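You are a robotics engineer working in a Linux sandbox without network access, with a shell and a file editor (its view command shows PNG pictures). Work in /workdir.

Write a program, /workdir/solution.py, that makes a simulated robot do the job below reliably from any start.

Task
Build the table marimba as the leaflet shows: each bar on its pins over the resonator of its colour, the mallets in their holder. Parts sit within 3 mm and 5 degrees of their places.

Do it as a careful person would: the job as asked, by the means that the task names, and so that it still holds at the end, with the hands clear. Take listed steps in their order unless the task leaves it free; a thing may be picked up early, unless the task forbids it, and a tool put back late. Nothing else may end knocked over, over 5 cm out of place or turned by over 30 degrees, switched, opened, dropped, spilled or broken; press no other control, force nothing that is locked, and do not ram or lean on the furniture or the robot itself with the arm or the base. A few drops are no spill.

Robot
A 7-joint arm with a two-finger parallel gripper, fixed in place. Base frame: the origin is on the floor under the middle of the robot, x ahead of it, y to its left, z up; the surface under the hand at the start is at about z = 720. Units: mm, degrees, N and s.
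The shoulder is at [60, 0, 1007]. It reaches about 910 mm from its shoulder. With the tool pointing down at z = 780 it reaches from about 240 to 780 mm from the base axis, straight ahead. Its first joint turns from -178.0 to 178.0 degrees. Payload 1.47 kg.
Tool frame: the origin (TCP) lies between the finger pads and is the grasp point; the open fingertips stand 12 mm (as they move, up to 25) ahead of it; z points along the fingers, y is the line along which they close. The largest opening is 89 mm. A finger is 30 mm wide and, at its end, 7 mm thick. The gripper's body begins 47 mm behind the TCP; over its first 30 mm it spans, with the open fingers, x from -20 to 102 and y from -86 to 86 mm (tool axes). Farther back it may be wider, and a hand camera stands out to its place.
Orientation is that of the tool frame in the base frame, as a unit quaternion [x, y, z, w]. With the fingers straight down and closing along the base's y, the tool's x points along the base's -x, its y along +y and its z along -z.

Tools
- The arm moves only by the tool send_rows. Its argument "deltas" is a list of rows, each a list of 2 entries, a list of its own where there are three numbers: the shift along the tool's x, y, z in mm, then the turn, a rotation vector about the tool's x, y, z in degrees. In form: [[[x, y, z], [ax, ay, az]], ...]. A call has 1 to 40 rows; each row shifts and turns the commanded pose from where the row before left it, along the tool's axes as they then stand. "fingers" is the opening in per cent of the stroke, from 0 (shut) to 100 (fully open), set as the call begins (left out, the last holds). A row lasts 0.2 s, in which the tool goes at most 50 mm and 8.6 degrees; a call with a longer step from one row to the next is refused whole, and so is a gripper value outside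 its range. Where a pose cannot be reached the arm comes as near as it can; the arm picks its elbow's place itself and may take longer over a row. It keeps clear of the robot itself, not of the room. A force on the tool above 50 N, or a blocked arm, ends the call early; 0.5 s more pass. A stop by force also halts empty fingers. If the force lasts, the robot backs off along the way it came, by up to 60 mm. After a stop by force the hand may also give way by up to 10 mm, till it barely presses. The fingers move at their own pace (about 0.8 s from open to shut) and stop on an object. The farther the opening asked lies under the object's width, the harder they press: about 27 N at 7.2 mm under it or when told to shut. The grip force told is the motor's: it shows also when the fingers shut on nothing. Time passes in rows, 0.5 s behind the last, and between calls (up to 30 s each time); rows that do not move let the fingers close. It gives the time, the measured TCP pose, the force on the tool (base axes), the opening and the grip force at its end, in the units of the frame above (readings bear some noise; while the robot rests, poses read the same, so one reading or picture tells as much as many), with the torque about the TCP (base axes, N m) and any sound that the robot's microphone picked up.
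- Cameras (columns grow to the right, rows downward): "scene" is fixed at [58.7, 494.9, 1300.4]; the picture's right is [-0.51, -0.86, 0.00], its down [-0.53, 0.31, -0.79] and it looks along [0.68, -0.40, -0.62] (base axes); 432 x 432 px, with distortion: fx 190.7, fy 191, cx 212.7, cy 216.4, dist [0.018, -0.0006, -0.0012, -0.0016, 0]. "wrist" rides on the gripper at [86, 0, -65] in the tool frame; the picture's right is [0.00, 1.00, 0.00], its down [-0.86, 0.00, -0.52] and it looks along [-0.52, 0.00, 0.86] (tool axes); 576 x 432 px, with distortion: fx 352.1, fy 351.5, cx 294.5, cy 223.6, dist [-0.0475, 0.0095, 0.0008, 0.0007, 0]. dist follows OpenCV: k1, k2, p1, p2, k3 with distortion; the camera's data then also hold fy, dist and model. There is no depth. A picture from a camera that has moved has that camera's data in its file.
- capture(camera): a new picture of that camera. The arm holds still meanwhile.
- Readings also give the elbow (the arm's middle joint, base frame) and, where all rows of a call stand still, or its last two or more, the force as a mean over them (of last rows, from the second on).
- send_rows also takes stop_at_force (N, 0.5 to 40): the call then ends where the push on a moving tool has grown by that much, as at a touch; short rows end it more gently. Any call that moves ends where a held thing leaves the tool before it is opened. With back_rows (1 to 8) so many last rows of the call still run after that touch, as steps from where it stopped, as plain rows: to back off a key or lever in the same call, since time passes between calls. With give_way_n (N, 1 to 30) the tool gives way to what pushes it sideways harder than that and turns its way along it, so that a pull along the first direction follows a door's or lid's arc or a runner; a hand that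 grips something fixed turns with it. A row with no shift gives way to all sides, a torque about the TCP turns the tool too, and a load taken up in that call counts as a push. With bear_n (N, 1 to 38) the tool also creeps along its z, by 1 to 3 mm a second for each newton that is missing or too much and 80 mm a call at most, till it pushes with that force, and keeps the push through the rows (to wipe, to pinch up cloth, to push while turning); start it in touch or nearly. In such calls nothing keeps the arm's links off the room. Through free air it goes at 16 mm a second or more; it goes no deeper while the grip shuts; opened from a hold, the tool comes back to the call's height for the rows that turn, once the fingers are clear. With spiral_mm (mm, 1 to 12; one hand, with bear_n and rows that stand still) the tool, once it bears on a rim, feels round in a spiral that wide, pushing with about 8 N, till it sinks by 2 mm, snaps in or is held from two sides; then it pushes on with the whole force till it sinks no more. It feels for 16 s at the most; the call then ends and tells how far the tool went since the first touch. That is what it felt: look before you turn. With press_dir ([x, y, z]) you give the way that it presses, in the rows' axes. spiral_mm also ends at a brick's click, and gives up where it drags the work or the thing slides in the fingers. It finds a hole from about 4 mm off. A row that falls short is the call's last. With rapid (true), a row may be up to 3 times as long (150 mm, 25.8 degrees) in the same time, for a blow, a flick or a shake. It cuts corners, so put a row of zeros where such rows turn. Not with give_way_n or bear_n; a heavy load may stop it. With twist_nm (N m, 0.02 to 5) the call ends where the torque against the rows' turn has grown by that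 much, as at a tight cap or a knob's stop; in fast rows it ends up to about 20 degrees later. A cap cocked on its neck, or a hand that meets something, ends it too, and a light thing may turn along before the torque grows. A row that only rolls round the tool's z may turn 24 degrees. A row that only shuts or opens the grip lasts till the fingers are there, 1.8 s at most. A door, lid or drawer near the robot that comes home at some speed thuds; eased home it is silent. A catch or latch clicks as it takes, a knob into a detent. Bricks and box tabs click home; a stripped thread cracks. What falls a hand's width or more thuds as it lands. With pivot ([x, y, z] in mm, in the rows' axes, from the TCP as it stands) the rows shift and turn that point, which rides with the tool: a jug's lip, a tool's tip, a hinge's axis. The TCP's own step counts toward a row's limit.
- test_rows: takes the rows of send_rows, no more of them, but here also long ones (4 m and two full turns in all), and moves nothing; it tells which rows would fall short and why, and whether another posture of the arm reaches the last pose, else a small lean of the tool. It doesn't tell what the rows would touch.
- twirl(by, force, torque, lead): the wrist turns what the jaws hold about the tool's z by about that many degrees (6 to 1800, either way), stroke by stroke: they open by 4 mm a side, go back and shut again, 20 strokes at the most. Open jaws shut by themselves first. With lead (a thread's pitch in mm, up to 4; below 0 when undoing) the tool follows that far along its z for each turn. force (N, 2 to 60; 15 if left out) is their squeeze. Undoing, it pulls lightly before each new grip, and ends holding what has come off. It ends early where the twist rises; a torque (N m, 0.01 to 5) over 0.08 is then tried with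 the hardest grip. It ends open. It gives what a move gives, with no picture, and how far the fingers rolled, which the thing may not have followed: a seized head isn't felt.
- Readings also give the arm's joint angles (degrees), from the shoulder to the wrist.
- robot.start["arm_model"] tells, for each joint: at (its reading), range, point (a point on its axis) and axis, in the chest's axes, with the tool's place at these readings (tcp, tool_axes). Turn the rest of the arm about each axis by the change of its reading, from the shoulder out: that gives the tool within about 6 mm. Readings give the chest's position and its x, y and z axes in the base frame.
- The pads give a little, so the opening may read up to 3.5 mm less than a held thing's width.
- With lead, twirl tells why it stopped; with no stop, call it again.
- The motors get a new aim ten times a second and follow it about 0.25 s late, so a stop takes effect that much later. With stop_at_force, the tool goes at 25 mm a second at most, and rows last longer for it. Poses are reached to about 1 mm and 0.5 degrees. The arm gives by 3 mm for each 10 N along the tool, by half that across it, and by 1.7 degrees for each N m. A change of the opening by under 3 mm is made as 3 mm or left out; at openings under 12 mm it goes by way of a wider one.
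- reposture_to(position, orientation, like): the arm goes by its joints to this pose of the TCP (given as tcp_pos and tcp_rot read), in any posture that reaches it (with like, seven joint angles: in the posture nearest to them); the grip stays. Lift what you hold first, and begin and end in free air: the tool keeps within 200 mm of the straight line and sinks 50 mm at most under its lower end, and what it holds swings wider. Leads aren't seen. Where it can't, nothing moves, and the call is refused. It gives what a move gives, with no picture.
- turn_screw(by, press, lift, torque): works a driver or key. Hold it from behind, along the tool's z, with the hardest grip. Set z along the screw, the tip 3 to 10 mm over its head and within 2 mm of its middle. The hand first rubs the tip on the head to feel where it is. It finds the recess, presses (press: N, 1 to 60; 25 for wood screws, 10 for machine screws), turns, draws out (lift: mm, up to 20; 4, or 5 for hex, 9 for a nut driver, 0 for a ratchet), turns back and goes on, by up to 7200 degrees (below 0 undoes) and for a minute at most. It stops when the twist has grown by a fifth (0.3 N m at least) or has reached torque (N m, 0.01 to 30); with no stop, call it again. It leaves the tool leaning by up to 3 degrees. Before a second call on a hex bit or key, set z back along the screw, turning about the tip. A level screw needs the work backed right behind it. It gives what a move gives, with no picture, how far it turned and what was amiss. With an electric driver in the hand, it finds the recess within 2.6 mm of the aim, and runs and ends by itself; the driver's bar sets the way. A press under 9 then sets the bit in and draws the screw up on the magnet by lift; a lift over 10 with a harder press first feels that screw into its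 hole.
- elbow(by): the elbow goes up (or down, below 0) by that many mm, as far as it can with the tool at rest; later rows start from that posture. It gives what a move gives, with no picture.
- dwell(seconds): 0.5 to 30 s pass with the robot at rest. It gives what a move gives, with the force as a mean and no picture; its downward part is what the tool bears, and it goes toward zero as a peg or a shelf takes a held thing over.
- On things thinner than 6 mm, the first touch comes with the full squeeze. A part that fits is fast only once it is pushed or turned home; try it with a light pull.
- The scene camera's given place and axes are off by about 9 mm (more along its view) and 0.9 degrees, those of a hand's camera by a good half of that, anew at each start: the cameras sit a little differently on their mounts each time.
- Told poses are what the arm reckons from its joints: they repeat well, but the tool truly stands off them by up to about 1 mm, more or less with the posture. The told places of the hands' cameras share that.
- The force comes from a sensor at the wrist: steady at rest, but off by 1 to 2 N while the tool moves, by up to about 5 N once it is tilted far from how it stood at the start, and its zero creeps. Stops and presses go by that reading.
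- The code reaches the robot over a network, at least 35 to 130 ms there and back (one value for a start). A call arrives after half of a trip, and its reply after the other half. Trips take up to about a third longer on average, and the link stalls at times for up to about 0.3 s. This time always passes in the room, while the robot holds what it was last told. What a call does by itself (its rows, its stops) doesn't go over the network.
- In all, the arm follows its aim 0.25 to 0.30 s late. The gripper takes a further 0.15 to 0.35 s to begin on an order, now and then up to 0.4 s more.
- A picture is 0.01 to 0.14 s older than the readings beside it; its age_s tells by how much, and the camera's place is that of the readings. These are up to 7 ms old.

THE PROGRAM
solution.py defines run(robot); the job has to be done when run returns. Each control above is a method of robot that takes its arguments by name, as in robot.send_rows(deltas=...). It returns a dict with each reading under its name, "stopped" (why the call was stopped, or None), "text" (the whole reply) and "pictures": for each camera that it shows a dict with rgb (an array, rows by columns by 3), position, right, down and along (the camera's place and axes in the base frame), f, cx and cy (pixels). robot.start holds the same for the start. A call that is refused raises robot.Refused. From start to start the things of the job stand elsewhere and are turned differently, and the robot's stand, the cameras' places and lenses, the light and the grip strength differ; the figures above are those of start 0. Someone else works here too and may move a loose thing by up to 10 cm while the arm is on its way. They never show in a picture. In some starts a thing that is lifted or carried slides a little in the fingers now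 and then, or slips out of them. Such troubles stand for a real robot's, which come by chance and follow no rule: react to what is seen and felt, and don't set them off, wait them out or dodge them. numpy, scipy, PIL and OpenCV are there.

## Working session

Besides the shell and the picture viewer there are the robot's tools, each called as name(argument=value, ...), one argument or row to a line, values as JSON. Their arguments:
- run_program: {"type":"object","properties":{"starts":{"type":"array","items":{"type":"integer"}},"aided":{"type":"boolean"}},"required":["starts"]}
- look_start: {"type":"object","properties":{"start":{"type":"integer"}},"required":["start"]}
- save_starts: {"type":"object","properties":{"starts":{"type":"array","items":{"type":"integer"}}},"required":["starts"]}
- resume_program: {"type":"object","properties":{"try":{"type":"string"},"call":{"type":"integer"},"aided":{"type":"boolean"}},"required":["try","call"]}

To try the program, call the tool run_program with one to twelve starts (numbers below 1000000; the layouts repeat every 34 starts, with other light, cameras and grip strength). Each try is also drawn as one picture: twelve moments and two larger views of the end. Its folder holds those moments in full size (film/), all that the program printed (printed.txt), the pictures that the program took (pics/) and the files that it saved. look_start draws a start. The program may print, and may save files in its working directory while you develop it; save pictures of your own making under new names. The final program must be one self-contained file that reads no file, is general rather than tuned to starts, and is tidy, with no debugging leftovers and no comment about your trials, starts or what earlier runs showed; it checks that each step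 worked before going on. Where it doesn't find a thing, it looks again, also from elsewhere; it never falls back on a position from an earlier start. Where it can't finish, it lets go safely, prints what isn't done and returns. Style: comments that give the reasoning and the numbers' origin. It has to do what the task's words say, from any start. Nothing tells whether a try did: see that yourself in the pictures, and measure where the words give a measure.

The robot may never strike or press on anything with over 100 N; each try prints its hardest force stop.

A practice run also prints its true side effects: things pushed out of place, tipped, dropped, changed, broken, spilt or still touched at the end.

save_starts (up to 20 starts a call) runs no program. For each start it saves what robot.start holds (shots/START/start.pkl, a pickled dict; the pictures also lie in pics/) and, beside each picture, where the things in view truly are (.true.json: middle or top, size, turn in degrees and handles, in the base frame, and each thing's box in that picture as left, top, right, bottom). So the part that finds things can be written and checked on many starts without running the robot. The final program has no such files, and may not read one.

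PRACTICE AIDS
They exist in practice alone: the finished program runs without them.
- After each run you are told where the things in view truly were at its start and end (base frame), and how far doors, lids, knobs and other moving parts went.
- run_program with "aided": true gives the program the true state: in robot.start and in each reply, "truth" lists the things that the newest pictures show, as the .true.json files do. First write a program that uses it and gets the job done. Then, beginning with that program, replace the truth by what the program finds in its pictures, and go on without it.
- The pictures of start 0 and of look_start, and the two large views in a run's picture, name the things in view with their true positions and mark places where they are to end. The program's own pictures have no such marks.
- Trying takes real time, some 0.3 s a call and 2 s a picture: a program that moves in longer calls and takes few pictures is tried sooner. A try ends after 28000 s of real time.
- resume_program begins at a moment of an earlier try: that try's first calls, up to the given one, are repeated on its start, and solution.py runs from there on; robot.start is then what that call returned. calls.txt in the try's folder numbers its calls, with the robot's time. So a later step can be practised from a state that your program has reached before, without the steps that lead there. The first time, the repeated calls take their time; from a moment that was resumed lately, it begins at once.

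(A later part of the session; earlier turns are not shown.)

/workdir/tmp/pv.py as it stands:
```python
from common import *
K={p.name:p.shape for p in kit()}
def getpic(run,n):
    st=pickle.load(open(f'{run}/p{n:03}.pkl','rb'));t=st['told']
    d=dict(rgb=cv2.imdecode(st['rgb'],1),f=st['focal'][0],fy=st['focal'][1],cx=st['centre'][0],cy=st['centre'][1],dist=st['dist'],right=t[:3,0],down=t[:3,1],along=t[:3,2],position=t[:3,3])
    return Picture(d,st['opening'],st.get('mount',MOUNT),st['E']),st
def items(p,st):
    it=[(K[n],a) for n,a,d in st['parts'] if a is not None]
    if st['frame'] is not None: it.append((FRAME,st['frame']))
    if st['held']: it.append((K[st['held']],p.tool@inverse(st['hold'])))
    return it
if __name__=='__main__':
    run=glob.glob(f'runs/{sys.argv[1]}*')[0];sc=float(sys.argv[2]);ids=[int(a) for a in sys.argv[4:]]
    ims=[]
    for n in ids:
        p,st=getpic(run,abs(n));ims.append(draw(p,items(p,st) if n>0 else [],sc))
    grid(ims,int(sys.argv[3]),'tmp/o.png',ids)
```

```bash
cd /workdir && sed -n 262,378p src/g_job.py
```

```text
        if not went or far > 6 or turned > 3:
            raise Trouble("a move was cut short")

    # ---- taking and putting

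    def places(self, part):
        """The Places of a part's seat. Of twins, the first takes the farther seat unless it is at the nearer one."""
        def nearness(other):
            return apply(inverse(self.frame), other.at[:3, 3])[0] if other.at is not None else 0

        taken = [other for other in self.parts if other.name == part.name and other.done and other is not part]
        side = -np.sign(nearness(taken[0])) if taken else 1
        if not taken and part.at is not None and apart(part.at, seats(part, self.frame, -1)[0])[0] < 15:
            side = -1
        # A tube that is in its hole slides home by itself, so fingers held aslant may let go of it early.
        drops = (0, 5, 10, 15) if part.kind == "resonator" else (0,)
        goals, rise = seats(part, self.frame, side), way_in(part) + HOVER
        point = apply(raised(goals[0], rise), lattice((-6, 6), (-6, 6), [-147])) if part.kind == "mallet" else []
        return Places(goals, drops, rise, point, True)

    def seat_near(self, part, at):
        return min(self.places(part).goals, key=lambda goal: sum(apart(goal, at)))

    def resting_places(self, part):
        """Places for laying a resonator or a mallet down on bare ground near by: first those from which a grip at
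        45 degrees can take it and stand it up, then any."""
        planner, things, places = self.planner(part), self.things(part), self.places(part)
        upright = things.pick(things.middle[:, 2] > TABLE_Z + 5)
        spots = lattice(range(-260, 41, 30), (-540, -500, -300, 300, 360, 480, 520), [0])
        spots[:, 2] = np.where((abs(spots - TRAY.middle[1]) < TRAY.half[1])[:, :2].all(1), TRAY_TOP, 0)
        handy, bare = [], []
        # Near spots come first; beside the tray, the hand might meet things that are not of the kit.
        remote = np.linalg.norm(apply(self.tray, spots) - part.at[:3, 3], axis=1) + 2 * np.maximum(abs(spots[:, 1]) - 440, 0)
        for spot in apply(self.tray, spots[remote.argsort()]):
            yaws = np.degrees(np.arctan2(spot[1], spot[0])) + np.sign(spot[1]) * np.array((-60, 60, -100, 100, 0, 180))
            lying = spread_over([spot + (0.7 - part.shape.corners[0, 0]) * Z], [rot(yaw * Z) @ rot(-90 * Y) for yaw in yaws])
            lying = [at for at in lying[part.shape.boxes.gaps(upright, lying) > 10] if self.bare(part, at)]
            bare += lying
            handy += itertools.islice((at for at in lying if planner.choose(at, part.grips, places)), 1)
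            if len(handy) > 3:
                break
        rolls = [turn(np.degrees(part.shape.droop) * Y) @ turn(roll * Z) for roll in range(0, 360, 90)]
        return [Places(np.array([at @ roll for at in poses for roll in rolls]), (0, 4, 8), 40, [], False)
                for poses in (handy, bare) if poses]

    def bare(self, part, at):
        """Whether the ground under a pose is of one level and looks plain: no edge of anything, nothing unknown."""
        ground = apply(at, lattice([part.shape.corners[0, 0]], range(-24, 25, 6), range(-int(part.shape.length) - 10, 20, 6)))
        on_tray = (abs(apply(inverse(self.tray), ground) - TRAY.middle[1]) < TRAY.half[1] + 1)[:, :2].all(1)
        views = [view for view in self.overview if view.sees(ground + Z, self.things()).all()]
        if on_tray.any() != on_tray.all() or not views:
            return False
        colours = cv2.remap(views[0].rgb, views[0].project(ground)[0][None], None, cv2.INTER_LINEAR)[0]
        tints = colours / (colours.sum(1, keepdims=True) + 1)       # shadows change the brightness alone
        return np.percentile(abs(tints - np.median(tints, 0)).max(1), 92) < 0.025

    def prepare(self, part):
        """A Plan for a part and its Places: its seat, or just a better place to take it from."""
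        if part.grips is None:
            part.grips, part.spare_grips = grips(part)
        places = self.places(part)
        plan = self.planner(part).choose(part.at, part.grips, places)
        if part.spare_grips and (plan is None or (plan.cost > 10 and not part.moves)):
            for aside in self.resting_places(part) if part.moves < 4 else []:
                other = self.planner(part).choose(part.at, part.grips + part.spare_grips, aside)
                if other and (plan is None or other.cost < plan.cost - 3):
                    return other, aside
                if plan:
                    break
        if plan is None:
            part.at = None      # it is measured anew before the next go
            raise Trouble(f"the hand finds no room to take the {part.name}")
        return plan, places

    def approach(self, part):
        """Plans a grip and brings the hand before it, till a picture from there shows the part where it was planned."""
        for _ in range(5):
            self.look_for(part, part.seen)
            part.seen, planned = part.at[:3, 3], part.at
            plan, places = self.prepare(part)
            if abs(self.arm.opening - plan.opening) > 3 and self.load().lowest(self.arm.aim) > TABLE_Z + 150:
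                self.arm.fingers(plan.opening)
            self.travel(plan.path[3], plan.path[0])
            if abs(self.arm.opening - plan.opening) > 3:
                self.arm.fingers(plan.opening)
            picture = self.look()
            self.recheck([picture], part.seen, 220, part)
            if part.at is None or not Match(part.shape, part.at, [picture], self.things(part)).confirms:
                part.at = None
                continue
            far, turned = apart(planned, part.at)
            paths, cost, _ = self.planner(part).takings(part.at, plan.width, plan.hold[None])
            if far < 6 and turned < 8 and np.isfinite(cost[0]):
                return plan._replace(path=paths[0]), places
        raise Trouble(f"the {part.name} is not where it seemed to be")

    def take(self, part, plan):
        arm, grip = self.arm, plan.path[0]
        self.arrive(arm.slide(plan.path[2], grip @ pose(-35 * Z), step=20))
        # Fingertips that are to end just over something go on till they touch it: that gives the deepest hold.
        by_touch = finger_boxes(plan.width + 1).gaps(Boxes.join([self.fixed(), part.shape.boxes.at(part.at)]),
                                                     grip @ pose(1.5 * Z))[0] < 0
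        if not arm.slide(grip @ pose(2 * by_touch * Z), step=4, feel=5):
            if apply(inverse(grip), arm.tool[:3, 3])[2] < -2:
                arm.slide(plan.path[3], step=15)
                part.at = None
                raise Trouble(f"the fingers met something on their way to the {part.name}")
        # The frame is light: a part that jams in it would drag it along.
        in_frame = part.shape.boxes.gaps(Boxes.join([FRAME.boxes.at(self.frame), self.boxes_of(True)]), part.at)[0] < -2
        arm.close_gently() if in_frame else arm.fingers(0)
        # The pads give by up to 3.5 mm.
        if not plan.width - 4.5 < arm.opening < plan.width + 2.5:
            arm.fingers(plan.opening)
            arm.slide(plan.path[3], step=15)
            part.at = None
            raise Trouble(f"the fingers did not close on the {part.name} as they should")
        self.held, self.plan = part, plan._replace(hold=inverse(part.at) @ arm.aim)
```

```bash
cd /workdir && cat src/a_geometry.py src/b_shapes.py
```

```text
"""Builds the table marimba: resonators, front panel, pin rails, bars, mallets, in the leaflet's order.

Every part is a known solid. Colour says roughly where it is; fitting its edges to the wrist camera's
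pictures says where it is to a few tenths of a millimetre, on the table, in the fingers and in its place.
Grips are chosen by trying the hand's shape against everything seen. Parts are lowered by feel.
Units are mm, degrees and N. A pose is a 4 x 4 matrix in the base frame unless said otherwise.
"""
import collections
import itertools

import cv2
import numpy as np
from scipy.spatial.transform import Rotation

# ---------------------------------------------------------------------------------------------- geometry

X, Y, Z = np.eye(3)


def rot(vector):
    """The rotation matrix of a rotation vector in degrees."""
    return cv2.Rodrigues(np.radians(np.asarray(vector, float)))[0]


def rot_vector(matrix):
    return Rotation.from_matrix(matrix).as_rotvec(degrees=True)


def pose(place=(0, 0, 0), axes=np.eye(3)):
    matrix = np.eye(4)
    matrix[:3, :3], matrix[:3, 3] = axes, place
    return matrix


def turn(vector):
    return pose(axes=rot(vector))


def inverse(matrix):
    return pose(-matrix[:3, :3].T @ matrix[:3, 3], matrix[:3, :3].T)


def apply(matrix, points):
    """Carries points (n, 3) by one pose, or by each of a stack of poses."""
    return np.asarray(points, float) @ np.swapaxes(matrix[..., :3, :3], -1, -2) + (
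        matrix[..., None, :3, 3] if matrix.ndim > 2 else matrix[:3, 3])


def nudge(matrix, shift, vector=(0, 0, 0)):
    """The pose shifted, and turned about its own origin, along the base's axes."""
    return pose(matrix[:3, 3] + shift, rot(vector) @ matrix[:3, :3])


def difference(start, end):
    """The shift and the turn, along the base's axes, that nudge start into end."""
    return end[:3, 3] - start[:3, 3], rot_vector(end[:3, :3] @ start[:3, :3].T)


def apart(one, other):
    return tuple(np.linalg.norm(part) for part in difference(one, other))


def unit(vectors):
    return vectors / (np.linalg.norm(vectors, axis=-1, keepdims=True) + 1e-12)


def angle(one, other):
    return np.degrees(np.arccos(np.clip(unit(one) @ unit(other), -1, 1)))


class Boxes:
    """A set of oriented boxes: what hides things from the camera and what the hand may hit."""

    def __init__(self, middle, axes, half):
        self.middle, self.axes, self.half = middle, axes, half

    @staticmethod
    def of(spans):
        """From rows of (x0, x1, y0, y1, z0, z1)."""
        spans = np.array(spans, float).reshape(-1, 3, 2)
        return Boxes(spans.mean(2), np.tile(np.eye(3), (len(spans), 1, 1)), np.ptp(spans, axis=2) / 2)

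    @staticmethod
    def join(sets):
        sets = [Boxes.of([])] + list(sets)
        return Boxes(*(np.concatenate([getattr(s, field) for s in sets]) for field in ("middle", "axes", "half")))

    def at(self, matrix):
        return Boxes(apply(matrix, self.middle), matrix[:3, :3] @ self.axes, self.half)

    def pick(self, which):
        return Boxes(self.middle[which], self.axes[which], self.half[which])

    def grown(self, by):
        return Boxes(self.middle, self.axes, self.half + by)

    def lowest(self, poses):
        """The height of the lowest point, with the set carried to a pose or to each of many."""
        reach = (abs(poses[..., None, 2:3, :3] @ self.axes)[..., 0, :] * self.half).sum(-1)
        return (apply(poses, self.middle)[..., 2] - reach).min(-1)

    def tops_near(self, point, within):
        """The heights of the boxes that reach within so many mm of a point, seen from above."""
        span = np.einsum("mij,mj->mi", abs(self.axes), self.half)
        return (self.middle + span)[(abs(self.middle - point) < span + within)[:, :2].all(1), 2]

    def hide(self, eye, points):
        """Which points lie behind a box. Boxes are shrunk a little so that none hides its own surface."""
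        if not len(points):
            return np.zeros(0, bool)
        rays = points - eye
        way = unit(rays.mean(0))
        to_box = self.middle - eye
        spread = np.arccos(np.clip(unit(rays) @ way, -1, 1)).max()
        size = np.arcsin(np.minimum(np.linalg.norm(self.half, axis=1) / np.linalg.norm(to_box, axis=1), 1))
        near = self.pick((np.arccos(np.clip(unit(to_box) @ way, -1, 1)) < spread + size) | (size > 1.5))
        origin = np.einsum("mi,mij->mj", eye - near.middle, near.axes)[:, None]
        along = rays @ near.axes + 1e-9
        half = near.half[:, None] - 0.3
        one, other = (-half - origin) / along, (half - origin) / along
        enter, leave = np.minimum(one, other).max(2), np.maximum(one, other).min(2)
        return ((enter < leave) & (enter < 1) & (leave > 0)).any(0)

    def gaps(self, others, poses, far=25.0):
        """For this set carried to each of the poses, the least gap to the others (below 0: overlap).

        The gap is the widest one along the 15 separating axes of two boxes, so it never overstates.
        """
        poses = np.asarray(poses).reshape(-1, 4, 4)
        least = np.full(len(poses), float(far))
        middle = apply(poses, self.middle)
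        radius = np.linalg.norm(self.half, axis=1)
        if not len(poses) or not len(others.middle):
            return least
        span = np.einsum("mij,mj->mi", abs(others.axes), others.half) + radius.max() + far
        others = others.pick(((others.middle + span > middle.min((0, 1))) &
                              (others.middle - span < middle.max((0, 1)))).all(1))
        local = np.einsum("nkmi,mij->nkmj", middle[:, :, None] - others.middle, others.axes)
        outside = np.linalg.norm(np.maximum(abs(local) - others.half, 0), axis=3)
        n, k, m = np.nonzero(outside < radius[:, None] + far)
        t, a, b = local[n, k, m], others.half[m], self.half[k]
        r = np.swapaxes(others.axes[m], 1, 2) @ poses[n, :3, :3] @ self.axes[k]
        size = abs(r)
        gap = np.maximum((abs(t) - a - np.einsum("nij,nj->ni", size, b)).max(1),
                         (abs(np.einsum("ni,nij->nj", t, r)) - b - np.einsum("ni,nij->nj", a, size)).max(1))
        for i, j in itertools.product(range(3), repeat=2):
            i1, i2, j1, j2 = (i + 1) % 3, (i + 2) % 3, (j + 1) % 3, (j + 2) % 3
            length = np.hypot(r[:, i1, j], r[:, i2, j])
            cross = (abs(t[:, i2] * r[:, i1, j] - t[:, i1] * r[:, i2, j])
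                     - a[:, i1] * size[:, i2, j] - a[:, i2] * size[:, i1, j]
                     - b[:, j1] * size[:, i, j2] - b[:, j2] * size[:, i, j1])
            gap = np.where(length > 0.01, np.maximum(gap, cross / np.maximum(length, 0.01)), gap)
        np.minimum.at(least, n, gap)
        return least


# ------------------------------------------------------------------------------------------------ shapes
# The kit's sizes are measured, by edge fits to pictures from many sides; they hold to about 0.2 mm.

COLOURS = ["red", "orange", "yellow", "green", "teal", "blue", "purple"]    # the leaflet's order, left to right
PAINTS = COLOURS + ["rosewood", "mahogany", "pale", "felt", "black", "grey", "paper"]


class Shape:
    """A solid as the camera sees it (edges, painted spots) and as the hand meets it (boxes)."""

    def __init__(self, step):
        self.step = step        # spacing of the sample points on edges
        self.edges = []         # rows: point, tangent, the two faces' normals, 1 if it shows only as an outline
        self.spots = []         # rows: point, normal, index of the paint
        self.boxes = []
        self.droop = 0.0        # the slope of its z axis when it lies on its side, propped up by its thick end

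    def line(self, start, end, one=Z, other=Z, outline=False):
        start, end = np.array(start, float), np.array(end, float)
        count = max(1, round(np.linalg.norm(end - start) / self.step))
        for share in (np.arange(count) + 1) / (count + 1):
            self.edges.append(np.r_[start + share * (end - start), unit(end - start), one, other, outline])

    def loop(self, corners, normal=Z):
        for start, end in zip(corners, np.roll(corners, -1, 0)):
            self.line(start, end, normal, normal)

    def loft(self, rings, ends=(True, True), smooth=False):
        """The edges of a solid through rings of corners, given from the top down and anticlockwise."""
        rings = np.array(rings, float)
        ahead = np.roll(rings, -1, 1)
        sides = unit(np.cross(rings[1:] + ahead[1:] - rings[:-1] - ahead[:-1], (ahead - rings)[:-1]))
        faces = [np.tile(Z, (rings.shape[1], 1)), *sides, np.tile(-Z, (rings.shape[1], 1))]
        for level, corner in np.ndindex(rings.shape[:2]):
            last = level == len(rings) - 1
            if (level or ends[0]) and (not last or ends[1]):
                self.line(rings[level, corner], ahead[level, corner],
                          faces[level][corner], faces[level + 1][corner], smooth)
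            if not last:
                self.line(rings[level, corner], rings[level + 1, corner],
                          sides[level, corner], sides[level, corner - 1], smooth)

    def block(self, x0, x1, y0, y1, z0, z1, foot=True):
        self.boxes.append((x0, x1, y0, y1, z0, z1))
        self.loft([oblong(x0, x1, y0, y1, z1), oblong(x0, x1, y0, y1, z0)], (True, foot))

    def paint(self, name, xs, ys, zs, normal=Z):
        for point in itertools.product(xs, ys, zs):
            self.spots.append(np.r_[point, normal, PAINTS.index(name)])

    def paint_round(self, name, half, across, zs):
        """Spots on the four sides of a square tube."""
        for side in (1, -1):
            self.paint(name, [side * half], across, zs, side * X)
            self.paint(name, across, [side * half], zs, side * Y)

    def done(self):
        self.edges, self.spots = np.array(self.edges), np.array(self.spots).reshape(-1, 7)
        self.boxes = Boxes.of(self.boxes)
        self.corners = np.array(list(itertools.product(*zip(self.edges[:, :3].min(0), self.edges[:, :3].max(0)))))
        return self


def oblong(x0, x1, y0, y1, z):
    return np.array([(x0, y0, z), (x1, y0, z), (x1, y1, z), (x0, y1, z)], float)


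def square(half, z, y=0):
    return oblong(-half, half, y - half, y + half, z)


def circle(radius, z, x=0, y=0, corners=12):
    way = np.arange(corners) * 2 * np.pi / corners
    return np.c_[x + radius * np.cos(way), y + radius * np.sin(way), np.full(corners, z)]


# The frame's origin is on the table, under its middle hole; x points away from the player and y to the left.
TABLE_Z = 720.0         # as the task says; the fit refines it
TRAY_TOP, RACK_TOP, WALL_TOP, DOWEL_TOP, SLOT_FLOOR, HOLDER_TOP = 9.0, 124.0, 130.0, 141.0, 76.0, 87.0
PITCH = 45.0            # of holes, pins and bars
SLOT_X = -66.0
RAIL_X, RAIL_SLOPE = 40.0, 0.06     # the rails lie at x = +-(40 + 0.06 y)
RAIL_HOLE = 172.3
HOLDER_X, HOLDER_Y, HOLDER_DEPTH = 24.0, -197.0, 30.0


def frame_shape():
    shape = Shape(7)
    for side in (1, -1):
        inner, outer = side * 165.2, side * 178.8
        shape.boxes.append((-77.7, 77.7, *sorted((inner, outer)), 47, WALL_TOP))
        shape.loft([oblong(-77.7, 77.7, *sorted((inner, outer)), z) for z in (WALL_TOP, 47)], (True, False))
        slot = [(SLOT_X + dx, y, WALL_TOP) for dx, y in ((-3.8, inner), (-3.8, side * 170), (3.8, side * 170),
                                                         (3.8, inner))]
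        for start, end in zip(slot, slot[1:]):
            shape.line(start, end)
        for x in (1, -1):
            shape.boxes.append((*sorted((x * 50, x * 78)), *sorted((inner, outer)), TRAY_TOP, 47))
            dowel = x * (RAIL_X + RAIL_SLOPE * side * 172)
            shape.boxes.append((dowel - 3.5, dowel + 3.5, side * 172 - 3.5, side * 172 + 3.5, WALL_TOP, DOWEL_TOP))
            shape.line((x * 24.95, 0, RACK_TOP), (x * 24.95, inner, RACK_TOP), Z, x * X)
        shape.loop(circle(4.5, HOLDER_TOP, side * HOLDER_X, HOLDER_Y))
        shape.paint("mahogany", (-55, -15, 15, 70), [side * 172], [WALL_TOP])
        shape.paint("grey", (-30, 0), (side * 40, side * 90), [TRAY_TOP])
    for hole in range(-3, 4):
        shape.loop(square(13.6, RACK_TOP, hole * PITCH))
        shape.paint("mahogany", (-19, 19), [hole * PITCH], [RACK_TOP])
    shape.paint("mahogany", [0], np.arange(-2.5, 3) * PITCH, [RACK_TOP])
    shape.boxes += [(-25, 25, -165, 165, RACK_TOP - 7, RACK_TOP), (55, 63, -165, 165, 81, 100)]
    shape.block(-39.8, 39.8, -208, -178.8, 52, HOLDER_TOP)
    return shape.done()


def tray_boxes():
    """The table and the kit's tray, which holds the frame in corner blocks, about the frame's origin."""
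    spans = [(-330, 480, -700, 700, -60, 0), (-230, 110, -450, 440, -10, TRAY_TOP),
             (-7, 37, 218, 427, 0, 39), (-7, 37, -392, -238, 0, 39), (-70, 30, -443, -417, 0, 39)]     # stands
    for x in (-88, -173):
        spans += [(x - 4, x + 4, 217, 425, 0, 16), (x - 4, x + 4, -394, -238, 0, 16)]    # ribs under the bars
    for x, y in itertools.product((1, -1), repeat=2):
        spans.append((*sorted((x * 64, x * 86)), *sorted((y * 164, y * 187)), 0, 19))    # corner blocks
        spans.append((*sorted((-124 + x * 3.5, -124 + x * 10)), y * 125 - 16, y * 125 + 6, 0, 24))  # panel's clips
    return Boxes.of(spans)


COLLAR, TAPER = 13.5, 16.0


def resonator_shape(colour):
    """A square tube with a blunt point; the origin is in the middle of the collar's top, whose edges are bevelled."""
    length = 105 - 8 * COLOURS.index(colour)
    shape = Shape(4.5)
    shape.loft([square(15.7, 0), square(15.7, -COLLAR)])
    shape.loft([square(13, -COLLAR), square(13, TAPER - length), square(4, -length)], (False, True))
    shape.loop(square(10.25, 0))
    shape.boxes = [(-16, 16, -16, 16, -COLLAR, 0), (-13, 13, -13, 13, TAPER - length, -COLLAR),
                   (-8, 8, -8, 8, 7 - length, TAPER - length), (-4, 4, -4, 4, -length, 7 - length)]
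    shape.paint(colour, (-13, 13), (-13, 0, 13), [0])
    shape.paint(colour, [0], (-13, 13), [0])
    shape.paint_round(colour, 16, (-11, 0, 11), [-COLLAR / 2])
    shape.paint_round("pale", 13, (-6, 6), np.linspace(-23, 20 - length, 3))
    shape.length, shape.ends = length, np.outer((-COLLAR, TAPER - length), Z)
    shape.droop = 3 / (length - COLLAR - TAPER)
    return shape.done()


def bar_shape(colour):
    """Lies along x; the origin is its middle."""
    rank = COLOURS.index(colour)
    half, hole = 85.6 - 4.82 * rank, RAIL_X + RAIL_SLOPE * PITCH * (3 - rank)
    shape = Shape(6)
    shape.block(-half, half, -13.9, 13.9, -6, 6)
    for end, side in itertools.product((1, -1), repeat=2):
        shape.loop(circle(3.55, side * 6, end * hole, corners=10), side * Z)
        shape.line((end * 12.5, -14, side * 6), (end * 12.5, 14, side * 6), side * Z, side * Z)
        shape.paint(colour, [end * 7], (-8, 0, 8), [side * 6], side * Z)
        shape.paint(colour, [end * 7], [side * 14], [0], side * Y)
        shape.paint("rosewood", (end * 21, end * (half - 7)), (-8, 8), [side * 6], side * Z)
        shape.paint("rosewood", (end * 21, end * (half - 7)), [side * 14], [0], side * Y)
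    shape.length, shape.ends = 2 * half, np.outer((hole, -hole), X)
    return shape.done()


PIN = 19.0      # how far a pin stands out of its rail


def rail_shape():
    """Lies along x; the origin is the middle of the wood."""
    shape = Shape(8)
    shape.block(-184, 184, -7, 7, -7, 7)
    shape.loop(oblong(-151, 151, -4, 4, 7.6))       # a strip of felt
    for end in (1, -1):
        shape.loop(circle(4.2, 7, end * RAIL_HOLE))
        shape.paint("pale", (end * 160, end * 180), [0], [7])
        shape.paint("pale", np.arange(-160, 161, 40), [end * 7], [0], end * Y)
    for x in np.arange(-3, 4) * PITCH * RAIL_HOLE / 172:
        shape.loft([circle(2.05, z, x, corners=10) for z in (6 + PIN, 7.6)], smooth=True)
        shape.boxes.append((x - 1.4, x + 1.4, -1.4, 1.4, 7, 6 + PIN))
    shape.paint("felt", np.r_[np.arange(-3, 3) * PITCH + 15, np.arange(-3, 3) * PITCH + 30], [0], [7])
    shape.length, shape.ends = 368, np.outer((RAIL_HOLE, -RAIL_HOLE), X)
    return shape.done()


def panel_shape():
    """Stands along x on its long edge; the origin is its middle. Both faces bear the same inlay."""
    shape = Shape(8)
    shape.block(-168.9, 168.9, -3.05, 3.05, -24, 24)
    for side in (1, -1):
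        shape.paint("pale", np.linspace(-160, 160, 12), [0], [side * 24], side * Z)
    shape.length, shape.ends = 338, np.outer((167, -167), X)
    return shape.done()


def mallet_shape():
    """A pointed 7 mm stick under a barrel-shaped head; the origin is the head's middle."""
    shape = Shape(9)
    shape.loft([circle(radius, z, corners=16) for radius, z in
                ((5.2, 11.5), (9.5, 10), (11.9, 6.2), (11.9, -6.5), (9.5, -10))], smooth=True)
    shape.loft([circle(radius, z, corners=16) for radius, z in ((3.5, -12), (3.5, -144.5), (1.5, -147))],
               (False, True), smooth=True)
    shape.boxes = [(-8, 8, -8, 8, -10, 10), (-11, 11, -4.5, 4.5, -6.5, 6.5), (-4.5, 4.5, -11, 11, -6.5, 6.5),
                   (-2.4, 2.4, -2.4, 2.4, -147, -12)]
    shape.paint("black", (-5, 5), (-5, 5), [12])
    shape.paint_round("black", 11.5, [0], (-4, 4))
    shape.paint_round("pale", 3.5, [0], np.linspace(-30, -110, 4))
    shape.length, shape.ends, shape.droop = 159, np.zeros((1, 3)), 8.4 / 138
    return shape.done()


def leaflet_shape():
    """An A3 sheet on a stand; the origin is the middle of its lower edge and z runs up the sheet."""
    shape = Shape(12)
    shape.loop(np.array([(0, -210, 0), (0, 210, 0), (0, 210, 297), (0, -210, 297)]), -X)
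    shape.paint("paper", [0], np.linspace(-200, 200, 15), (4, 75), -X)
    shape.paint("paper", [0], (-206, 206), np.linspace(20, 200, 6), -X)
    shape.boxes = [(0, 60, -212, 212, -5, 300)]
    return shape.done()


LEAFLET_LEAN = 28.5


FRAME, LEAFLET, TRAY, NOTHING = frame_shape(), leaflet_shape(), tray_boxes(), Boxes.of([])
BESIDE_TRAY = Boxes.of([(-330, 400, 465, 700, 0, 100), (-330, 400, -700, -460, 0, 100)])    # other things may lie here


def fingertip(opening):
    """How far the fingertips stand ahead of the TCP: they ride on 55 mm links, from 12 mm when open to 25."""
    return np.sqrt(55 ** 2 - (opening / 2 - 9.04) ** 2) - 29.64


def finger_boxes(opening):
    """Each finger is a 7 mm plate with a narrower backing, a knuckle and a link (tool frame)."""
    tip, spans = fingertip(opening), []
    for side in (1, -1):
        for half, inner, outer, front, back in ((16, 0, 7, 2.5, 38), (13, 0, 7, 0, 2.5), (9, 7, 12.5, 10.5, 42),
                                                (14, 0, 21, 38, 58), (8, 10, 33, 48, 62), (8, 10, 43, 60, 90)):
            spans.append((-half, half, *sorted((side * (opening / 2 + inner), side * (opening / 2 + outer))),
                          tip - back, tip - front))
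    return Boxes.of(spans)


# The palm, the wrist, the box on the palm's back and the camera on its bracket, which slants by 31 degrees.
PALM = Boxes.join([Boxes.of([(-30, 30, -57, 57, -90, -47), (-39, 39, -55, 55, -170, -90),
                             (-50, 50, -58, 58, -310, -170), (-62, -30, -19, 19, -128, -84)]),
                   Boxes.of([(-16, 16, -17, 17, -42, -8), (-78, -16, -8, 8, -37, -22)]).at(
                       pose((86.25, 0, -64.65), rot(-31.12 * Y)))])


def hand_boxes(opening):
    return Boxes.join([finger_boxes(opening), PALM])
```

```bash
cd /workdir && cat src/d_finding.py; cat tmp/t43.py tmp/jb.py tmp/res.py mk.sh build.sh
```

```text
# ----------------------------------------------------------------------------------------------- finding


class Part:
    """One of the kit's loose parts: its shape, where it was last seen (or None) and whether it is built in."""

    def __init__(self, kind, shape, colour=None):
        self.kind, self.shape, self.colour = kind, shape, colour
        self.name = f"{colour} {kind}" if colour in COLOURS else kind
        self.at, self.done = None, False
        self.grips = self.spare_grips = self.seen = self.origin = None
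        self.moves = 0

    def ways_to_lie(self):
        """Rotations that the part may rest in, near enough for a search to take over."""
        if self.kind == "bar":
            return [rot(yaw * Z) @ rot(pitch * Y) @ rot(roll * X)
                    for yaw, pitch, roll in lattice(range(0, 180, 9), (-9, 0, 9), (-22, 0, 22, 90))]
        rolls = range(0, 90, 15) if self.kind == "resonator" else [0]
        standing = [rot(tip * X) @ rot(roll * Z) for tip in (0, 180) for roll in rolls]
        return standing + [rot(yaw * Z) @ rot(tilt * Y) for yaw, tilt in lattice(range(0, 360, 10), (8, 72, 88, 104))]


def patch_rays(picture, paint):
    """The rays to the patches of a paint, each patch's width and area per mm of its distance, and its purity.

    Paint is purer than wood of the same hue, and black purer than shade: cutting at several levels of purity
    parts a patch from such neighbours in any light.
    """
    soft = cv2.GaussianBlur(picture.rgb, (0, 0), 0.8) / 255
    purity = 0.9 - 3 * soft.max(2) if paint == "black" else np.ptp(soft, axis=2)
    rows = [np.zeros((0, 6))]
    for level in (0, 0.3, 0.42, 0.54, 0.66):
        mask = (picture.paints[PAINTS.index(paint)] > 0.5) & (purity > level)
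        _, labels, stats, _ = cv2.connectedComponentsWithStats(mask.astype(np.uint8))
        mean = np.bincount(labels.ravel(), purity.ravel()) / np.maximum(stats[:, 4], 1)
        rows.append(np.c_[stats, mean][1:][stats[1:, 4] > 25])
    rows = np.vstack(rows)
    rows = rows[rows[:, 4] > 0.25 * rows[:, 2:4].max(1) ** 2]       # not a streak
    rays = picture.rays(rows[:, :2] + (rows[:, 2:4] - 1) / 2) if len(rows) else np.zeros((0, 3))
    return rays, rows[:, 2:4].max(1) / picture.focal[0], rows[:, 4] / picture.focal[0] ** 2, rows[:, 5]


def colour_seeds(paint, pictures, boxes, around, reach):
    """Where rays to patches of a paint meet, within reach of a place, each with one of its rays; likeliest first."""
    patches = [patch_rays(picture, paint) for picture in pictures]
    heights = TABLE_Z + np.arange(6, 230, 3.0)
    seeds = []
    for picture, found in zip(pictures, patches):
        for ray, width, area, purity in zip(*found):
            depth = (heights - picture.eye[2]) / min(ray[2], -0.1)
            points = picture.eye + depth[:, None] * ray
            # A band, a collar, a head or half a bar shows as a patch 12 to 80 mm across.
            points = points[(area * depth ** 2 > 70) & (width * depth > 12) & (width * depth < 80) & (depth > 60) &
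                            (np.linalg.norm(points[:, :2] - around[:2], axis=1) < reach)]
            if not len(points):
                continue
            votes = np.zeros((2, len(points)))
            for other, (rays, *_) in zip(pictures, patches):
                miss = np.linalg.norm(np.cross((points - other.eye)[:, None], rays), axis=2).min(1, initial=99)
                vote = np.exp(-(miss / 9) ** 2)
                votes += vote, np.maximum(other.sees(points, boxes), vote)
            merit = votes[0] / (votes[1] + 1)
            seeds.append((merit.max() + purity * (paint in COLOURS), points[merit.argmax()], ray))
    chosen = []
    for _, point, ray in sorted(seeds, key=lambda seed: -seed[0]):
        if all(np.linalg.norm(point - other) > 14 for other, _ in chosen):
            chosen.append((point, ray))
    return chosen[:8 if paint in COLOURS else 24]


def specks(paint, pictures, boxes, tray):
    """Up to three places on the table where pictures agree on a trace of a paint that no known thing explains."""
    places = apply(tray, lattice(range(-330, 330, 8), range(-640, 641, 8), [10]))
    votes, views = np.zeros((2, len(places)))
    for picture in pictures:
        clear = picture.clear_down_to(TABLE_Z + 10, boxes.pick(boxes.middle[:, 2] > TABLE_Z + 5).grown(6))
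        trace = cv2.dilate(picture.paints[PAINTS.index(paint)].astype(np.float32) * clear, np.ones((21, 21)))
        pixels, inside = picture.project(places)
        column, row = np.rint(pixels * inside[:, None]).astype(int).T
        votes, views = votes + inside * trace[row, column], views + inside * clear[row, column]
    merit, found = votes / (np.maximum(views, votes) + 1), []
    while len(found) < 3 and merit.max() > 0.25:
        found.append(places[merit.argmax()])
        merit[np.linalg.norm(places - found[-1], axis=1) < 100] = 0
    return found


def colour_guesses(part, paint, seed, ray):
    """The part with its painted spot at the seed, or farther along the ray so that it rests on table or tray."""
    guesses = spread_over([seed - 3 * Z], part.ways_to_lie())
    if part.kind == "resonator":        # upside down, its tube hides most of the collar: the patch is off its middle
        upturned = spread_over(seed + lattice(range(-12, 13, 4), range(-12, 13, 4), [0]),
                               [rot(180 * X) @ rot(roll * Z) for roll in range(0, 90, 15)])
        guesses = np.concatenate([guesses, upturned]) @ pose(COLLAR / 2 * Z)
    if paint == "rosewood":             # the patch is the wood on one side of the band
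        guesses = np.concatenate([guesses @ pose(end * (part.shape.length / 4 + 6) * X) for end in (1, -1)])
    above = part.shape.boxes.lowest(guesses) - TABLE_Z - TRAY_TOP / 2
    resting = guesses.copy()
    resting[:, :3, 3] += above[:, None] * ray / -min(ray[2], -0.1)
    return np.concatenate([guesses[above > -12], resting])


def line_guesses(part, pictures, around, reach):
    """Poses of a rail or the panel along each long straight edge in the pictures."""
    # Each way to lie: the roll about the part's length, its middle's height and its upper edges' height.
    ways = [(0, 7, 14), (90, 7, 14), (-90, 7, 14)] if part.kind == "rail" else [(0, 24, 48), (90, 3, 6)]
    guesses = []
    for picture in pictures:
        outline = cv2.Canny(cv2.GaussianBlur(picture.rgb, (0, 0), 0.8).astype(np.uint8), 50, 110)
        lines = cv2.HoughLinesP(outline, 1, np.pi / 360, 50, minLineLength=70, maxLineGap=8)
        for ends, (roll, middle, top), floor in itertools.product([] if lines is None else lines, ways, (0, TRAY_TOP)):
            rays = picture.rays(ends)
            one, other = picture.eye + rays * (TABLE_Z + floor + top - picture.eye[2]) / np.minimum(rays[:, 2:], -0.1)
            slack = (part.shape.length - np.linalg.norm(other - one)) / 2
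            if not -10 < slack < 130:
                continue
            along = unit(other - one)
            axes = np.c_[along, np.cross(Z, along), Z]
            side = abs(part.shape.corners[0] @ rot(roll * X)[1]) if roll else abs(part.shape.corners[0, 1])
            offsets = lattice(np.arange(-max(slack, 0) - 4, max(slack, 0) + 5, 8), (-side, side), [middle - top])
            guesses.append(spread_over((one + other) / 2 + offsets @ axes.T, [axes @ rot(roll * X)]))
    guesses = np.concatenate(guesses) if guesses else np.zeros((0, 4, 4))
    return guesses[np.linalg.norm(guesses[:, :2, 3] - around[:2], axis=1) < reach]


def nearest_views(pictures, place, boxes, most=3):
    """The nearest few pictures that have a clear sight of a place."""
    probe = place + lattice((-15, 15), (-15, 15), [15])
    able = [picture for picture in pictures if picture.sees(probe, boxes).sum() > 1]
    return sorted(able, key=lambda picture: np.linalg.norm(picture.eye - place))[:most]


def settle(part, guess, pictures, boxes, play=LOOSE, reaches=WIDE):
    """Fits a loose part and settles what pictures leave open. Gives the pose and its Match."""
    at = fit(part.shape, guess, pictures, boxes, reaches, play)
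    if part.kind == "bar" and at[2, 2] < 0:
        at = at @ turn(180 * X)         # both faces look alike
    if part.kind == "mallet":           # its roll is free: x is made level
        level = unit(np.cross(Y if at[2, 2] > 0.9 else Z, at[:3, 2]))
        at = pose(at[:3, 3], np.c_[level, np.cross(at[:3, 2], level), at[:3, 2]])
    match = Match(part.shape, at, pictures, boxes)
    # What seems nearly level most likely is level, and rests on what is under it. From above, the lean of a
    # tube or a stick on its point is hardest to tell, but it can hardly have one.
    axis = abs(at[2, :3]).argmax()
    up = unit(at[:3, axis] * np.sign(at[2, axis]) + part.shape.droop * at[:3, 2])
    if angle(up, Z) < (18 if axis == 2 and part.kind in ("resonator", "mallet") else 3):
        level = nudge(at, 0 * Z, angle(up, Z) * unit(np.cross(up, Z)))
        floors = boxes.tops_near(apply(at, part.shape.corners.mean(0)), part.shape.length / 2)
        step = min(floors - part.shape.boxes.lowest(level), key=abs, default=9)
        rests = abs(step) < (4.4 if part.kind == "mallet" else 2.5)
        level = fit(part.shape, nudge(level, rests * step * Z), pictures, boxes, WIDE[3:],
                    (*play[:2], 0.03 if rests else play[2], 0.02, 0.02, 10))
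        other = Match(part.shape, level, pictures, boxes)
        sunk = rests and step > 1 and part.kind != "mallet"         # no fit, however good, puts it into the floor
        if other.edges > match.edges - 0.1 or sunk:
            return level, other
    return at, match


def find(part, pictures, boxes, around, reach, seat):
    """The poses within reach of a place that the pictures bear out for a part, each with its Match."""
    def tried(groups):
        rough = []
        for guesses, views, spread in groups:
            if views and len(guesses):
                search = Search(part.shape, views, boxes, np.median(guesses[:, 2, 3]))
                rough += zip(*search.best(guesses, spread, 14 if len(groups) == 1 else 3))
        rough = [(guess, nearest_views(pictures, guess[:3, 3], boxes, 4))
                 for guess, _ in sorted(rough, key=lambda pair: -pair[1])[:14]]
        fits = [settle(part, guess, views, boxes) for guess, views in rough if views]
        return [(at, match) for at, match in fits if match.good and part.shape.boxes.lowest(at) > TABLE_Z - 6]

    if part.kind in ("rail", "panel"):
        views = nearest_views(pictures, around, boxes, 5) or pictures
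        found = tried([(line_guesses(part, views, around, reach), views, (5, 5, 2, 1, 1, 1))])
        # It may also have dropped on its way into its seat, and hang there askew.
        askew = seat @ spread_over(lattice(range(-32, 33, 8), [0], range(-18, 61, 6)),
                                   [rot(pitch * Y) for pitch in range(-24, 25, 3)])
        found += tried([(askew, nearest_views(pictures, seat[:3, 3], NOTHING, 4), (4, 4, 3, 1, 1, 1))])
        return [(at, match) for at, match in found if match.ends > 0.66]
    # Glare can wash a colour out; a resonator's black mouth and a bar's dark wood still show then.
    for paint in [part.colour] + {"resonator": ["black"], "bar": ["rosewood"], "mallet": []}[part.kind]:
        found = tried([(colour_guesses(part, paint, seed, ray), nearest_views(pictures, seed, boxes), (4, 4, 4, 6, 6, 6))
                       for seed, ray in colour_seeds(paint, pictures, boxes, around, reach)])
        if found:
            break
    return found


def packed(part, frame, pictures, boxes):
    """The same as find, for the places that the tray has for rails, panel and mallets."""
    places = {"rail": [(-168, -5, 7), (-210, -5, 7)], "panel": [(-124, -5, 24)], "mallet": [(15, -430, 147), (-55, -430, 147)]}
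    found = []
    for place in places.get(part.kind, []):
        guess = frame @ pose(place + TRAY_TOP * Z, rot(90 * Z))
        views = nearest_views(pictures, guess[:3, 3], boxes, 4)
        if views:
            found.append(settle(part, guess, views, boxes, (4, 4, 1, 1, 1, 5) if part.kind == "mallet" else LOOSE))
    return [(at, match) for at, match in found if match.score > 1.1]


def leanings(upright):
    """The poses of a mallet in a hole: 1.8 mm of play over 25 mm let it lean by 4 degrees."""
    leans = [rot(lean) for lean in lattice(np.arange(-4, 4.1, 0.8), np.arange(-4, 4.1, 0.8), [0])]
    return upright @ spread_over([-130 * Z], leans) @ pose(130 * Z)


def find_leaflet(frame, pictures):
    """The leaflet stands behind the frame and leans away from it. Gives its pose and its Match."""
    boxes = FRAME.boxes.at(frame)
    guesses = frame @ spread_over(lattice(np.arange(90, 330, 8), np.arange(-300, 301, 10), [0]),
                                  [rot(yaw * Z) @ rot(LEAFLET_LEAN * Y) for yaw in range(-24, 25, 3)])
    guess = Search(LEAFLET, pictures, boxes, TABLE_Z).best(guesses, (4, 4, 1, 0, 0, 1), 4)[0][0]
    at = fit(LEAFLET, guess, pictures, boxes, play=(10, 10, 3, 0.3, 2, 5))
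    return at, Match(LEAFLET, at, pictures, boxes, within=2)


def kit():
    return ([Part("resonator", resonator_shape(colour), colour) for colour in COLOURS] +
            [Part("panel", panel_shape())] + [Part("rail", rail_shape()) for _ in range(2)] +
            [Part("bar", bar_shape(colour), colour) for colour in COLOURS] +
            [Part("mallet", mallet_shape(), "black") for _ in range(2)])


from jb import *
def why(j,part,fams):
    P=j.planner(part)
    for width,holds,cost in fams:
        tools=part.at@holds; ok=tilts(tools)<STEEPEST
        paths,c,op=P.takings(part.at,width,holds)
        f=np.isfinite(c)
        P0=Planner(j.arm,P.fixed,NOTHING,NOTHING);c0=P0.takings(part.at,width,holds)[1]
        k=np.argsort(c)[:min(f.sum(),150)]
        s=np.array([P.strain(paths[i][[0,3,5]]) for i in k])
        s0=np.array([P.strain(paths[i][[0]]) for i in k])
        print('  w',width,'n',len(holds),'upright',ok.sum(),'free of fixed',np.isfinite(c0).sum(),'free',f.sum(),'reach',np.isfinite(s).sum(),'grip only',np.isfinite(s0).sum(),'best',(c[k]+s).min() if len(k) else None)
if __name__=='__main__':
  for run,n,name in (('026_start45',103,'yellow bar'),('026_start61',34,'red resonator'),('026_start57',38,'purple resonator')):
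    for k in range(n,n-12,-1):
        j,p,st=getjob(run,k);part=j.p[name]
        if part.at is not None: break
    else:
        part.seen=None;pics=[getpic('/workdir/runs/'+run,k)[0] for k in ({'026_start45':(98,99,103,104),'026_start61':(32,33),'026_start57':(36,37)}[run])]
        j.locate(pics,None)
    print(run,k,name,(inverse(j.tray)@part.at).round(2))
    g,sp=grips(part);why(j,part,g+sp)
from pv import *
import re
class Fake:
    Refused=Exception
    def __init__(s,st): s.start=st
def getjob(run,n):
    run=glob.glob(f'/workdir/runs/{run}*')[0];start=int(re.search(r'start(\d+)',run).group(1))
    p,st=getpic(run,n);first=pickle.load(open(f'{run}/p010.pkl','rb'))
    j=Job(Fake(pickle.load(open(f'/workdir/shots/{start%34}/start.pkl','rb'))))
    j.mount_error,j.frame,j.tray,j.leaflet=st['E'],st['frame'],first['frame'],st['leaflet']
    pool=list(j.parts)
    for name,at,done in st['parts']:
        q=[a for a in pool if a.name==name][0];pool.remove(q);q.at,q.done=at,done
    j.overview=[getpic(run,k)[0] for k in range(1,10)]
    for v in j.overview: v.camera=v.told@st['E']
    j.arm.aim=st['aim'];j.p={q.name:q for q in j.parts}
    return j,p,st
"""res.py RUN PIC [extra.py]: solution.py that resumes just before that picture, with the Job's state of then."""
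import sys,pickle,glob,os,re,numpy as np
run=glob.glob(f'/workdir/runs/{sys.argv[1]}*')[0];n=int(sys.argv[2]);start=re.search(r'start(\d+)',run).group(1)
calls=[l.split() for l in open(run+'/calls.txt') if l.strip() and l.split()[0].isdigit()]
caps=[int(c[0]) for c in calls if c[-1]=='capture']
st=pickle.load(open(f'{run}/p{n:03}.pkl','rb'));first=pickle.load(open(f'{run}/p010.pkl','rb'))
S=pickle.load(open(f'/workdir/shots/{int(start)%34}/start.pkl','rb'))
L=lambda a:None if a is None else np.asarray(a).tolist()
state=dict(model={k:L(v) if not isinstance(v,str) else v for k,v in S['arm_model'].items()},chest=L(S['chest position']),E=L(st['E']),frame=L(st['frame']),tray=L(first['frame']),leaflet=L(st['leaflet']),parts=[(a,L(b),c) for a,b,c in st['parts']],aim=L(st['aim']),mount=L(st['mount']),miss=L(st['miss']),ov=run)
os.system('/workdir/mk.sh')
open('/workdir/solution.py','a').write(f'''
_ST={state!r};_OV=False
_A=lambda a: None if a is None else np.array(a)
def _resumed(self):
    self.mount_error,self.frame,self.tray,self.leaflet=(_A(_ST[k]) for k in ("E","frame","tray","leaflet"))
    pool=list(self.parts)
    for name,at,done in _ST["parts"]:
        part=[p for p in pool if p.name==name][0];pool.remove(part);part.at,part.done=_A(at),done
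    self.arm.aim=_A(_ST["aim"]);self.arm.mount=_A(_ST["mount"]);self.arm.miss=_A(_ST["miss"])
    for v in ((180,0,0),(0,180,0),(130,0,0),(0,130,0),(127,127,0),(127,-127,0))*4:
        self.arm.comparisons.append(np.c_[rot(v),X,Y,rot(v)@(self.arm.mount@inverse(MOUNT))[:3,3]+self.arm.miss])
    if _OV: self.overview=self.look_all_over()
Job.find_the_frame=_resumed
_loc=Job.locate
Job.locate=lambda s,pics,*a: pics and _loc(s,pics,*a)
_laf=Job.look_at_frame;_inst=Job.install;_sts=Job.sits
def _inst2(s,part):
    if not part.done: Job.look_at_frame=_laf;Job.sits=_sts
    return _inst(s,part)
Job.install=_inst2;Job.look_at_frame=lambda s:[];Job.sits=lambda *a:True
_run2=run
def run(robot):
    robot.start["arm_model"]=_ST["model"];robot.start["chest position"]=_ST["chest"]
    _run2(robot)
'''+(open(sys.argv[3]).read() if len(sys.argv)>3 else ''))
print(os.path.basename(run),'call',caps[n-1]-1)
#!/bin/bash
cd /workdir; ./build.sh; cat marimba.py tmp/debug.py > solution.py; python -m pyflakes marimba.py 2>/dev/null; python -c "import marimba"
#!/bin/bash
cd /workdir; cat src/[a-z]_*.py > ${1:-marimba.py}
```

```bash
cd /workdir && export OMP_NUM_THREADS=1 OPENBLAS_NUM_THREADS=1; ls runs/026_start45/pics | wc -l; ls runs/026_start61/pics | wc -l; cat tmp/mv.py | head -30; cat tmp/debug.py; cd tmp; timeout 500 python t43.py 2>&1 | tail -40
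```

```text
218
116
"""mv.py scale cols run:pic ... (pictures from several runs)"""
from pv import *
ims=[];ids=[]
for a in sys.argv[3:]:
    r,n=a.split(':');n=int(n);run=glob.glob(f'/workdir/runs/{r}')[0]
    p,st=getpic(run,abs(n));ims.append(draw(p,items(p,st) if n>0 else [],float(sys.argv[1])));ids.append(a)
grid(ims,int(sys.argv[2]),'/workdir/tmp/o.png',ids)


# ---- debugging
import time as _time, pickle as _pickle, traceback as _tb
np.set_printoptions(precision=2, suppress=True, linewidth=200)
_log = open("log.txt", "w")
_S = dict(n=0, job=None, t=_time.process_time())
def log(*a):
    j = _S["job"]
    print(f"[{j.arm.reading['time_s']:.0f}]" if j else "", *a, file=_log, flush=True)
def _wrap(cls, name, after):
    f = getattr(cls, name)
    def g(self, *a, **k):
        try:
            r = f(self, *a, **k)
        except Trouble as e:
            log("  !", name, e); raise
        after(self, r, *a, **k)
        return r
    setattr(cls, name, g)
def _d(a, b): return np.concatenate(difference(a, b))
def _init(self, r, *a): _S["job"] = self
_wrap(Job, "__init__", _init)
def _look(self, p):
    _S["n"] += 1
    st = dict(rgb=cv2.imencode(".png", p.rgb.astype(np.uint8))[1], told=p.told, focal=p.focal, centre=p.centre, dist=p.dist, opening=self.arm.opening, E=self.mount_error, mount=self.arm.mount, miss=self.arm.miss,
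              aim=self.arm.aim, frame=self.frame, leaflet=self.leaflet, parts=[(q.name, q.at, q.done) for q in self.parts], held=self.held and self.held.name, hold=self.plan and self.plan.hold, goal=self.plan and self.plan.goal)
    _pickle.dump(st, open(f"p{_S['n']:03}.pkl", "wb"))
    log("  pic", _S["n"], "lag", _d(self.arm.aim, p.tool), "q", self.arm.joints.round())
_wrap(Job, "look", _look)
_wrap(Job, "find_the_frame", lambda s, r: log("frame", s.frame[:3, 3], rot_vector(s.frame[:3, :3]), "E", _d(np.eye(4), s.mount_error), "leaflet", s.leaflet is not None and s.leaflet[:3, 3]))
_wrap(Job, "locate", lambda s, r, *a: log("  located; missing", [p.name for p in s.missing()]))
def _prep(s, r, part):
    p = r[0]
    log(part.name.upper(), part.at[:3, 3].round(), f"cost {p.cost:.1f} w{p.width:.0f}/{p.opening:.0f} tilt {tilts(p.path[0]):.0f}/{tilts(p.goal @ p.hold):.0f} drop {p.drop:.0f} final {r[1].final}", "hold", p.hold[:3, 3])
_wrap(Job, "prepare", _prep)
_wrap(Job, "approach", lambda s, r, part: log("  approach: moved", _d(s.arm.aim, r[0].path[3])))
_wrap(Job, "take", lambda s, r, *a: log("  took: width", s.arm.opening, s.arm.reading["grasp_force"], "F", s.arm.reading["force"]))
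def _send(s, r, rows, **k):
    _S["sends"] = _S.get("sends", 0) + 1
    if r and "by as much as was asked" not in r: log("  stop:", r[:18] if "by as much as was asked" in r else r[:150], "F", s.reading["force"], "T", s.reading["torque"], "w", s.opening)
    t = s.reading["text"]
    for w in ("sound", "heard", "short"):
        if w in t and not r: log("  text:", t[max(0, t.index(w) - 60):t.index(w) + 100].replace("\n", " "))
_wrap(Arm, "send", _send)
def _swing(s, r, target, joints, splits=2):
    if not r or splits < 2 or abs(s.joints - joints).max() > 25: log("  swing", splits, r, s.reading["stopped"], joints.round(), s.joints.round())
_wrap(Arm, "swing", _swing)
_wrap(Job, "lower", lambda s, r, target: log("  lowered", _d(target, s.arm.tool), "F", s.arm.reading["force"], "T", s.arm.reading["torque"]))
_wrap(Arm, "press", lambda s, r, t, **k: log("  PRESS", k, s.tool[:3, 3], "F", s.reading["force"]))
_wrap(Job, "work_in", lambda s, r, target, search: r or log("  NOT IN", _d(target, s.arm.tool)))
_si = Job.start_in
def _start(self, target, depth):
    n = _S.get("sends", 0); r = _si(self, target, depth)
    log("  start_in" if _S["sends"] - n == 1 else "  RUBBED", depth, _S["sends"] - n - 1, r is not None and _d(target, r), "W", self.arm.wrench.ravel())
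    return r
Job.start_in = _start
_sh = Job.sight_held
def _sight(self):
    h = self.plan.hold; r = _sh(self)
    m = Match(self.held.shape, r.tool @ inverse(self.plan.hold), [r], self.things(), within=1.5)
    log("  held: change", _d(inverse(h), inverse(self.plan.hold)), f"edges {m.edges:.2f} paint {m.paint:.2f} n {m.count}")
    return r
Job.sight_held = _sight
_tf = Job.track_frame
def _track(self, pictures):
    f = self.frame; r = _tf(self, pictures)
    if self.frame is f or apart(f, self.frame)[0] > 1.0: log("  FRAME", len(pictures), _d(f, self.frame)[[0, 1, 5]], "total", _d(self.tray, self.frame)[[0, 1, 5]])
    return r
Job.track_frame = _track
def _sits(s, r, part, pictures):
    seat = s.seat_near(part, part.at); m = Match(part.shape, part.at, pictures, s.things(part), within=1.5)
    log("  sits" if r else "  NOT SITTING", part.name, len(pictures), f"edges {m.edges:.2f} n {m.count}", _d(seat, part.at))
_wrap(Job, "sits", _sits)
for _n in ("travel", "put", "line_up", "look_for"): _wrap(Job, _n, lambda *a, **k: None)
_run = run
def run(robot):
    try:
        _run(robot)
    except Exception:
        log(_tb.format_exc()); print(_tb.format_exc()[-600:])
    log("cpu", round(_time.process_time() - _S["t"]), "pictures", _S["n"])
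_b = Job.build
def _build(self):
    try: _b(self)
    except Trouble: raise
    except Exception: log("Error", _tb.format_exc()); raise
Job.build = _build
_run2 = run
def run(robot):
    f = robot.reposture_to
    class R:
        def __getattr__(s, n): return getattr(robot, n)
        def reposture_to(s, **k):
            try: return f(**k)
            except robot.Refused as e:
                log("  REFUSED", str(e)[:220]); raise
    _run2(R())
026_start45 92 yellow bar [[  1.     0.04   0.01 -92.33]
 [ -0.03   0.95  -0.32 210.38]
 [ -0.02   0.31   0.95  21.14]
 [  0.     0.     0.     1.  ]]
  w 28.0 n 3504 upright 1488 free of fixed 52 free 52 reach 0 grip only 1 best inf
026_start61 28 red resonator [[  0.07   0.02  -1.   -19.5 ]
 [  0.    -1.    -0.02 193.24]
 [ -1.     0.    -0.07  26.05]
 [  0.     0.     0.     1.  ]]
  w 32.0 n 704 upright 0 free of fixed 0 free 0 reach 0 grip only 0 best None
  w 32.0 n 704 upright 292 free of fixed 0 free 0 reach 0 grip only 0 best None
  w 26.0 n 1240 upright 0 free of fixed 0 free 0 reach 0 grip only 0 best None
  w 26.0 n 1240 upright 524 free of fixed 0 free 0 reach 0 grip only 0 best None
  w 13.5 n 232 upright 94 free of fixed 10 free 10 reach 10 grip only 10 best 0.9085668286901736
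026_start57 32 purple resonator [[  0.03  -0.95   0.32 103.86]
 [  0.1    0.32   0.94 532.64]
 [ -0.99  -0.     0.11  17.7 ]
 [  0.     0.     0.     1.  ]]
  w 32.0 n 864 upright 0 free of fixed 0 free 0 reach 0 grip only 0 best None
  w 32.0 n 864 upright 312 free of fixed 29 free 29 reach 29 grip only 29 best 1.3875621182178968
  w 26.0 n 926 upright 0 free of fixed 0 free 0 reach 0 grip only 0 best None
  w 26.0 n 926 upright 326 free of fixed 68 free 68 reach 68 grip only 68 best 1.0522601109529959
  w 13.5 n 232 upright 94 free of fixed 10 free 10 reach 4 grip only 4 best 3.542731201522329
```

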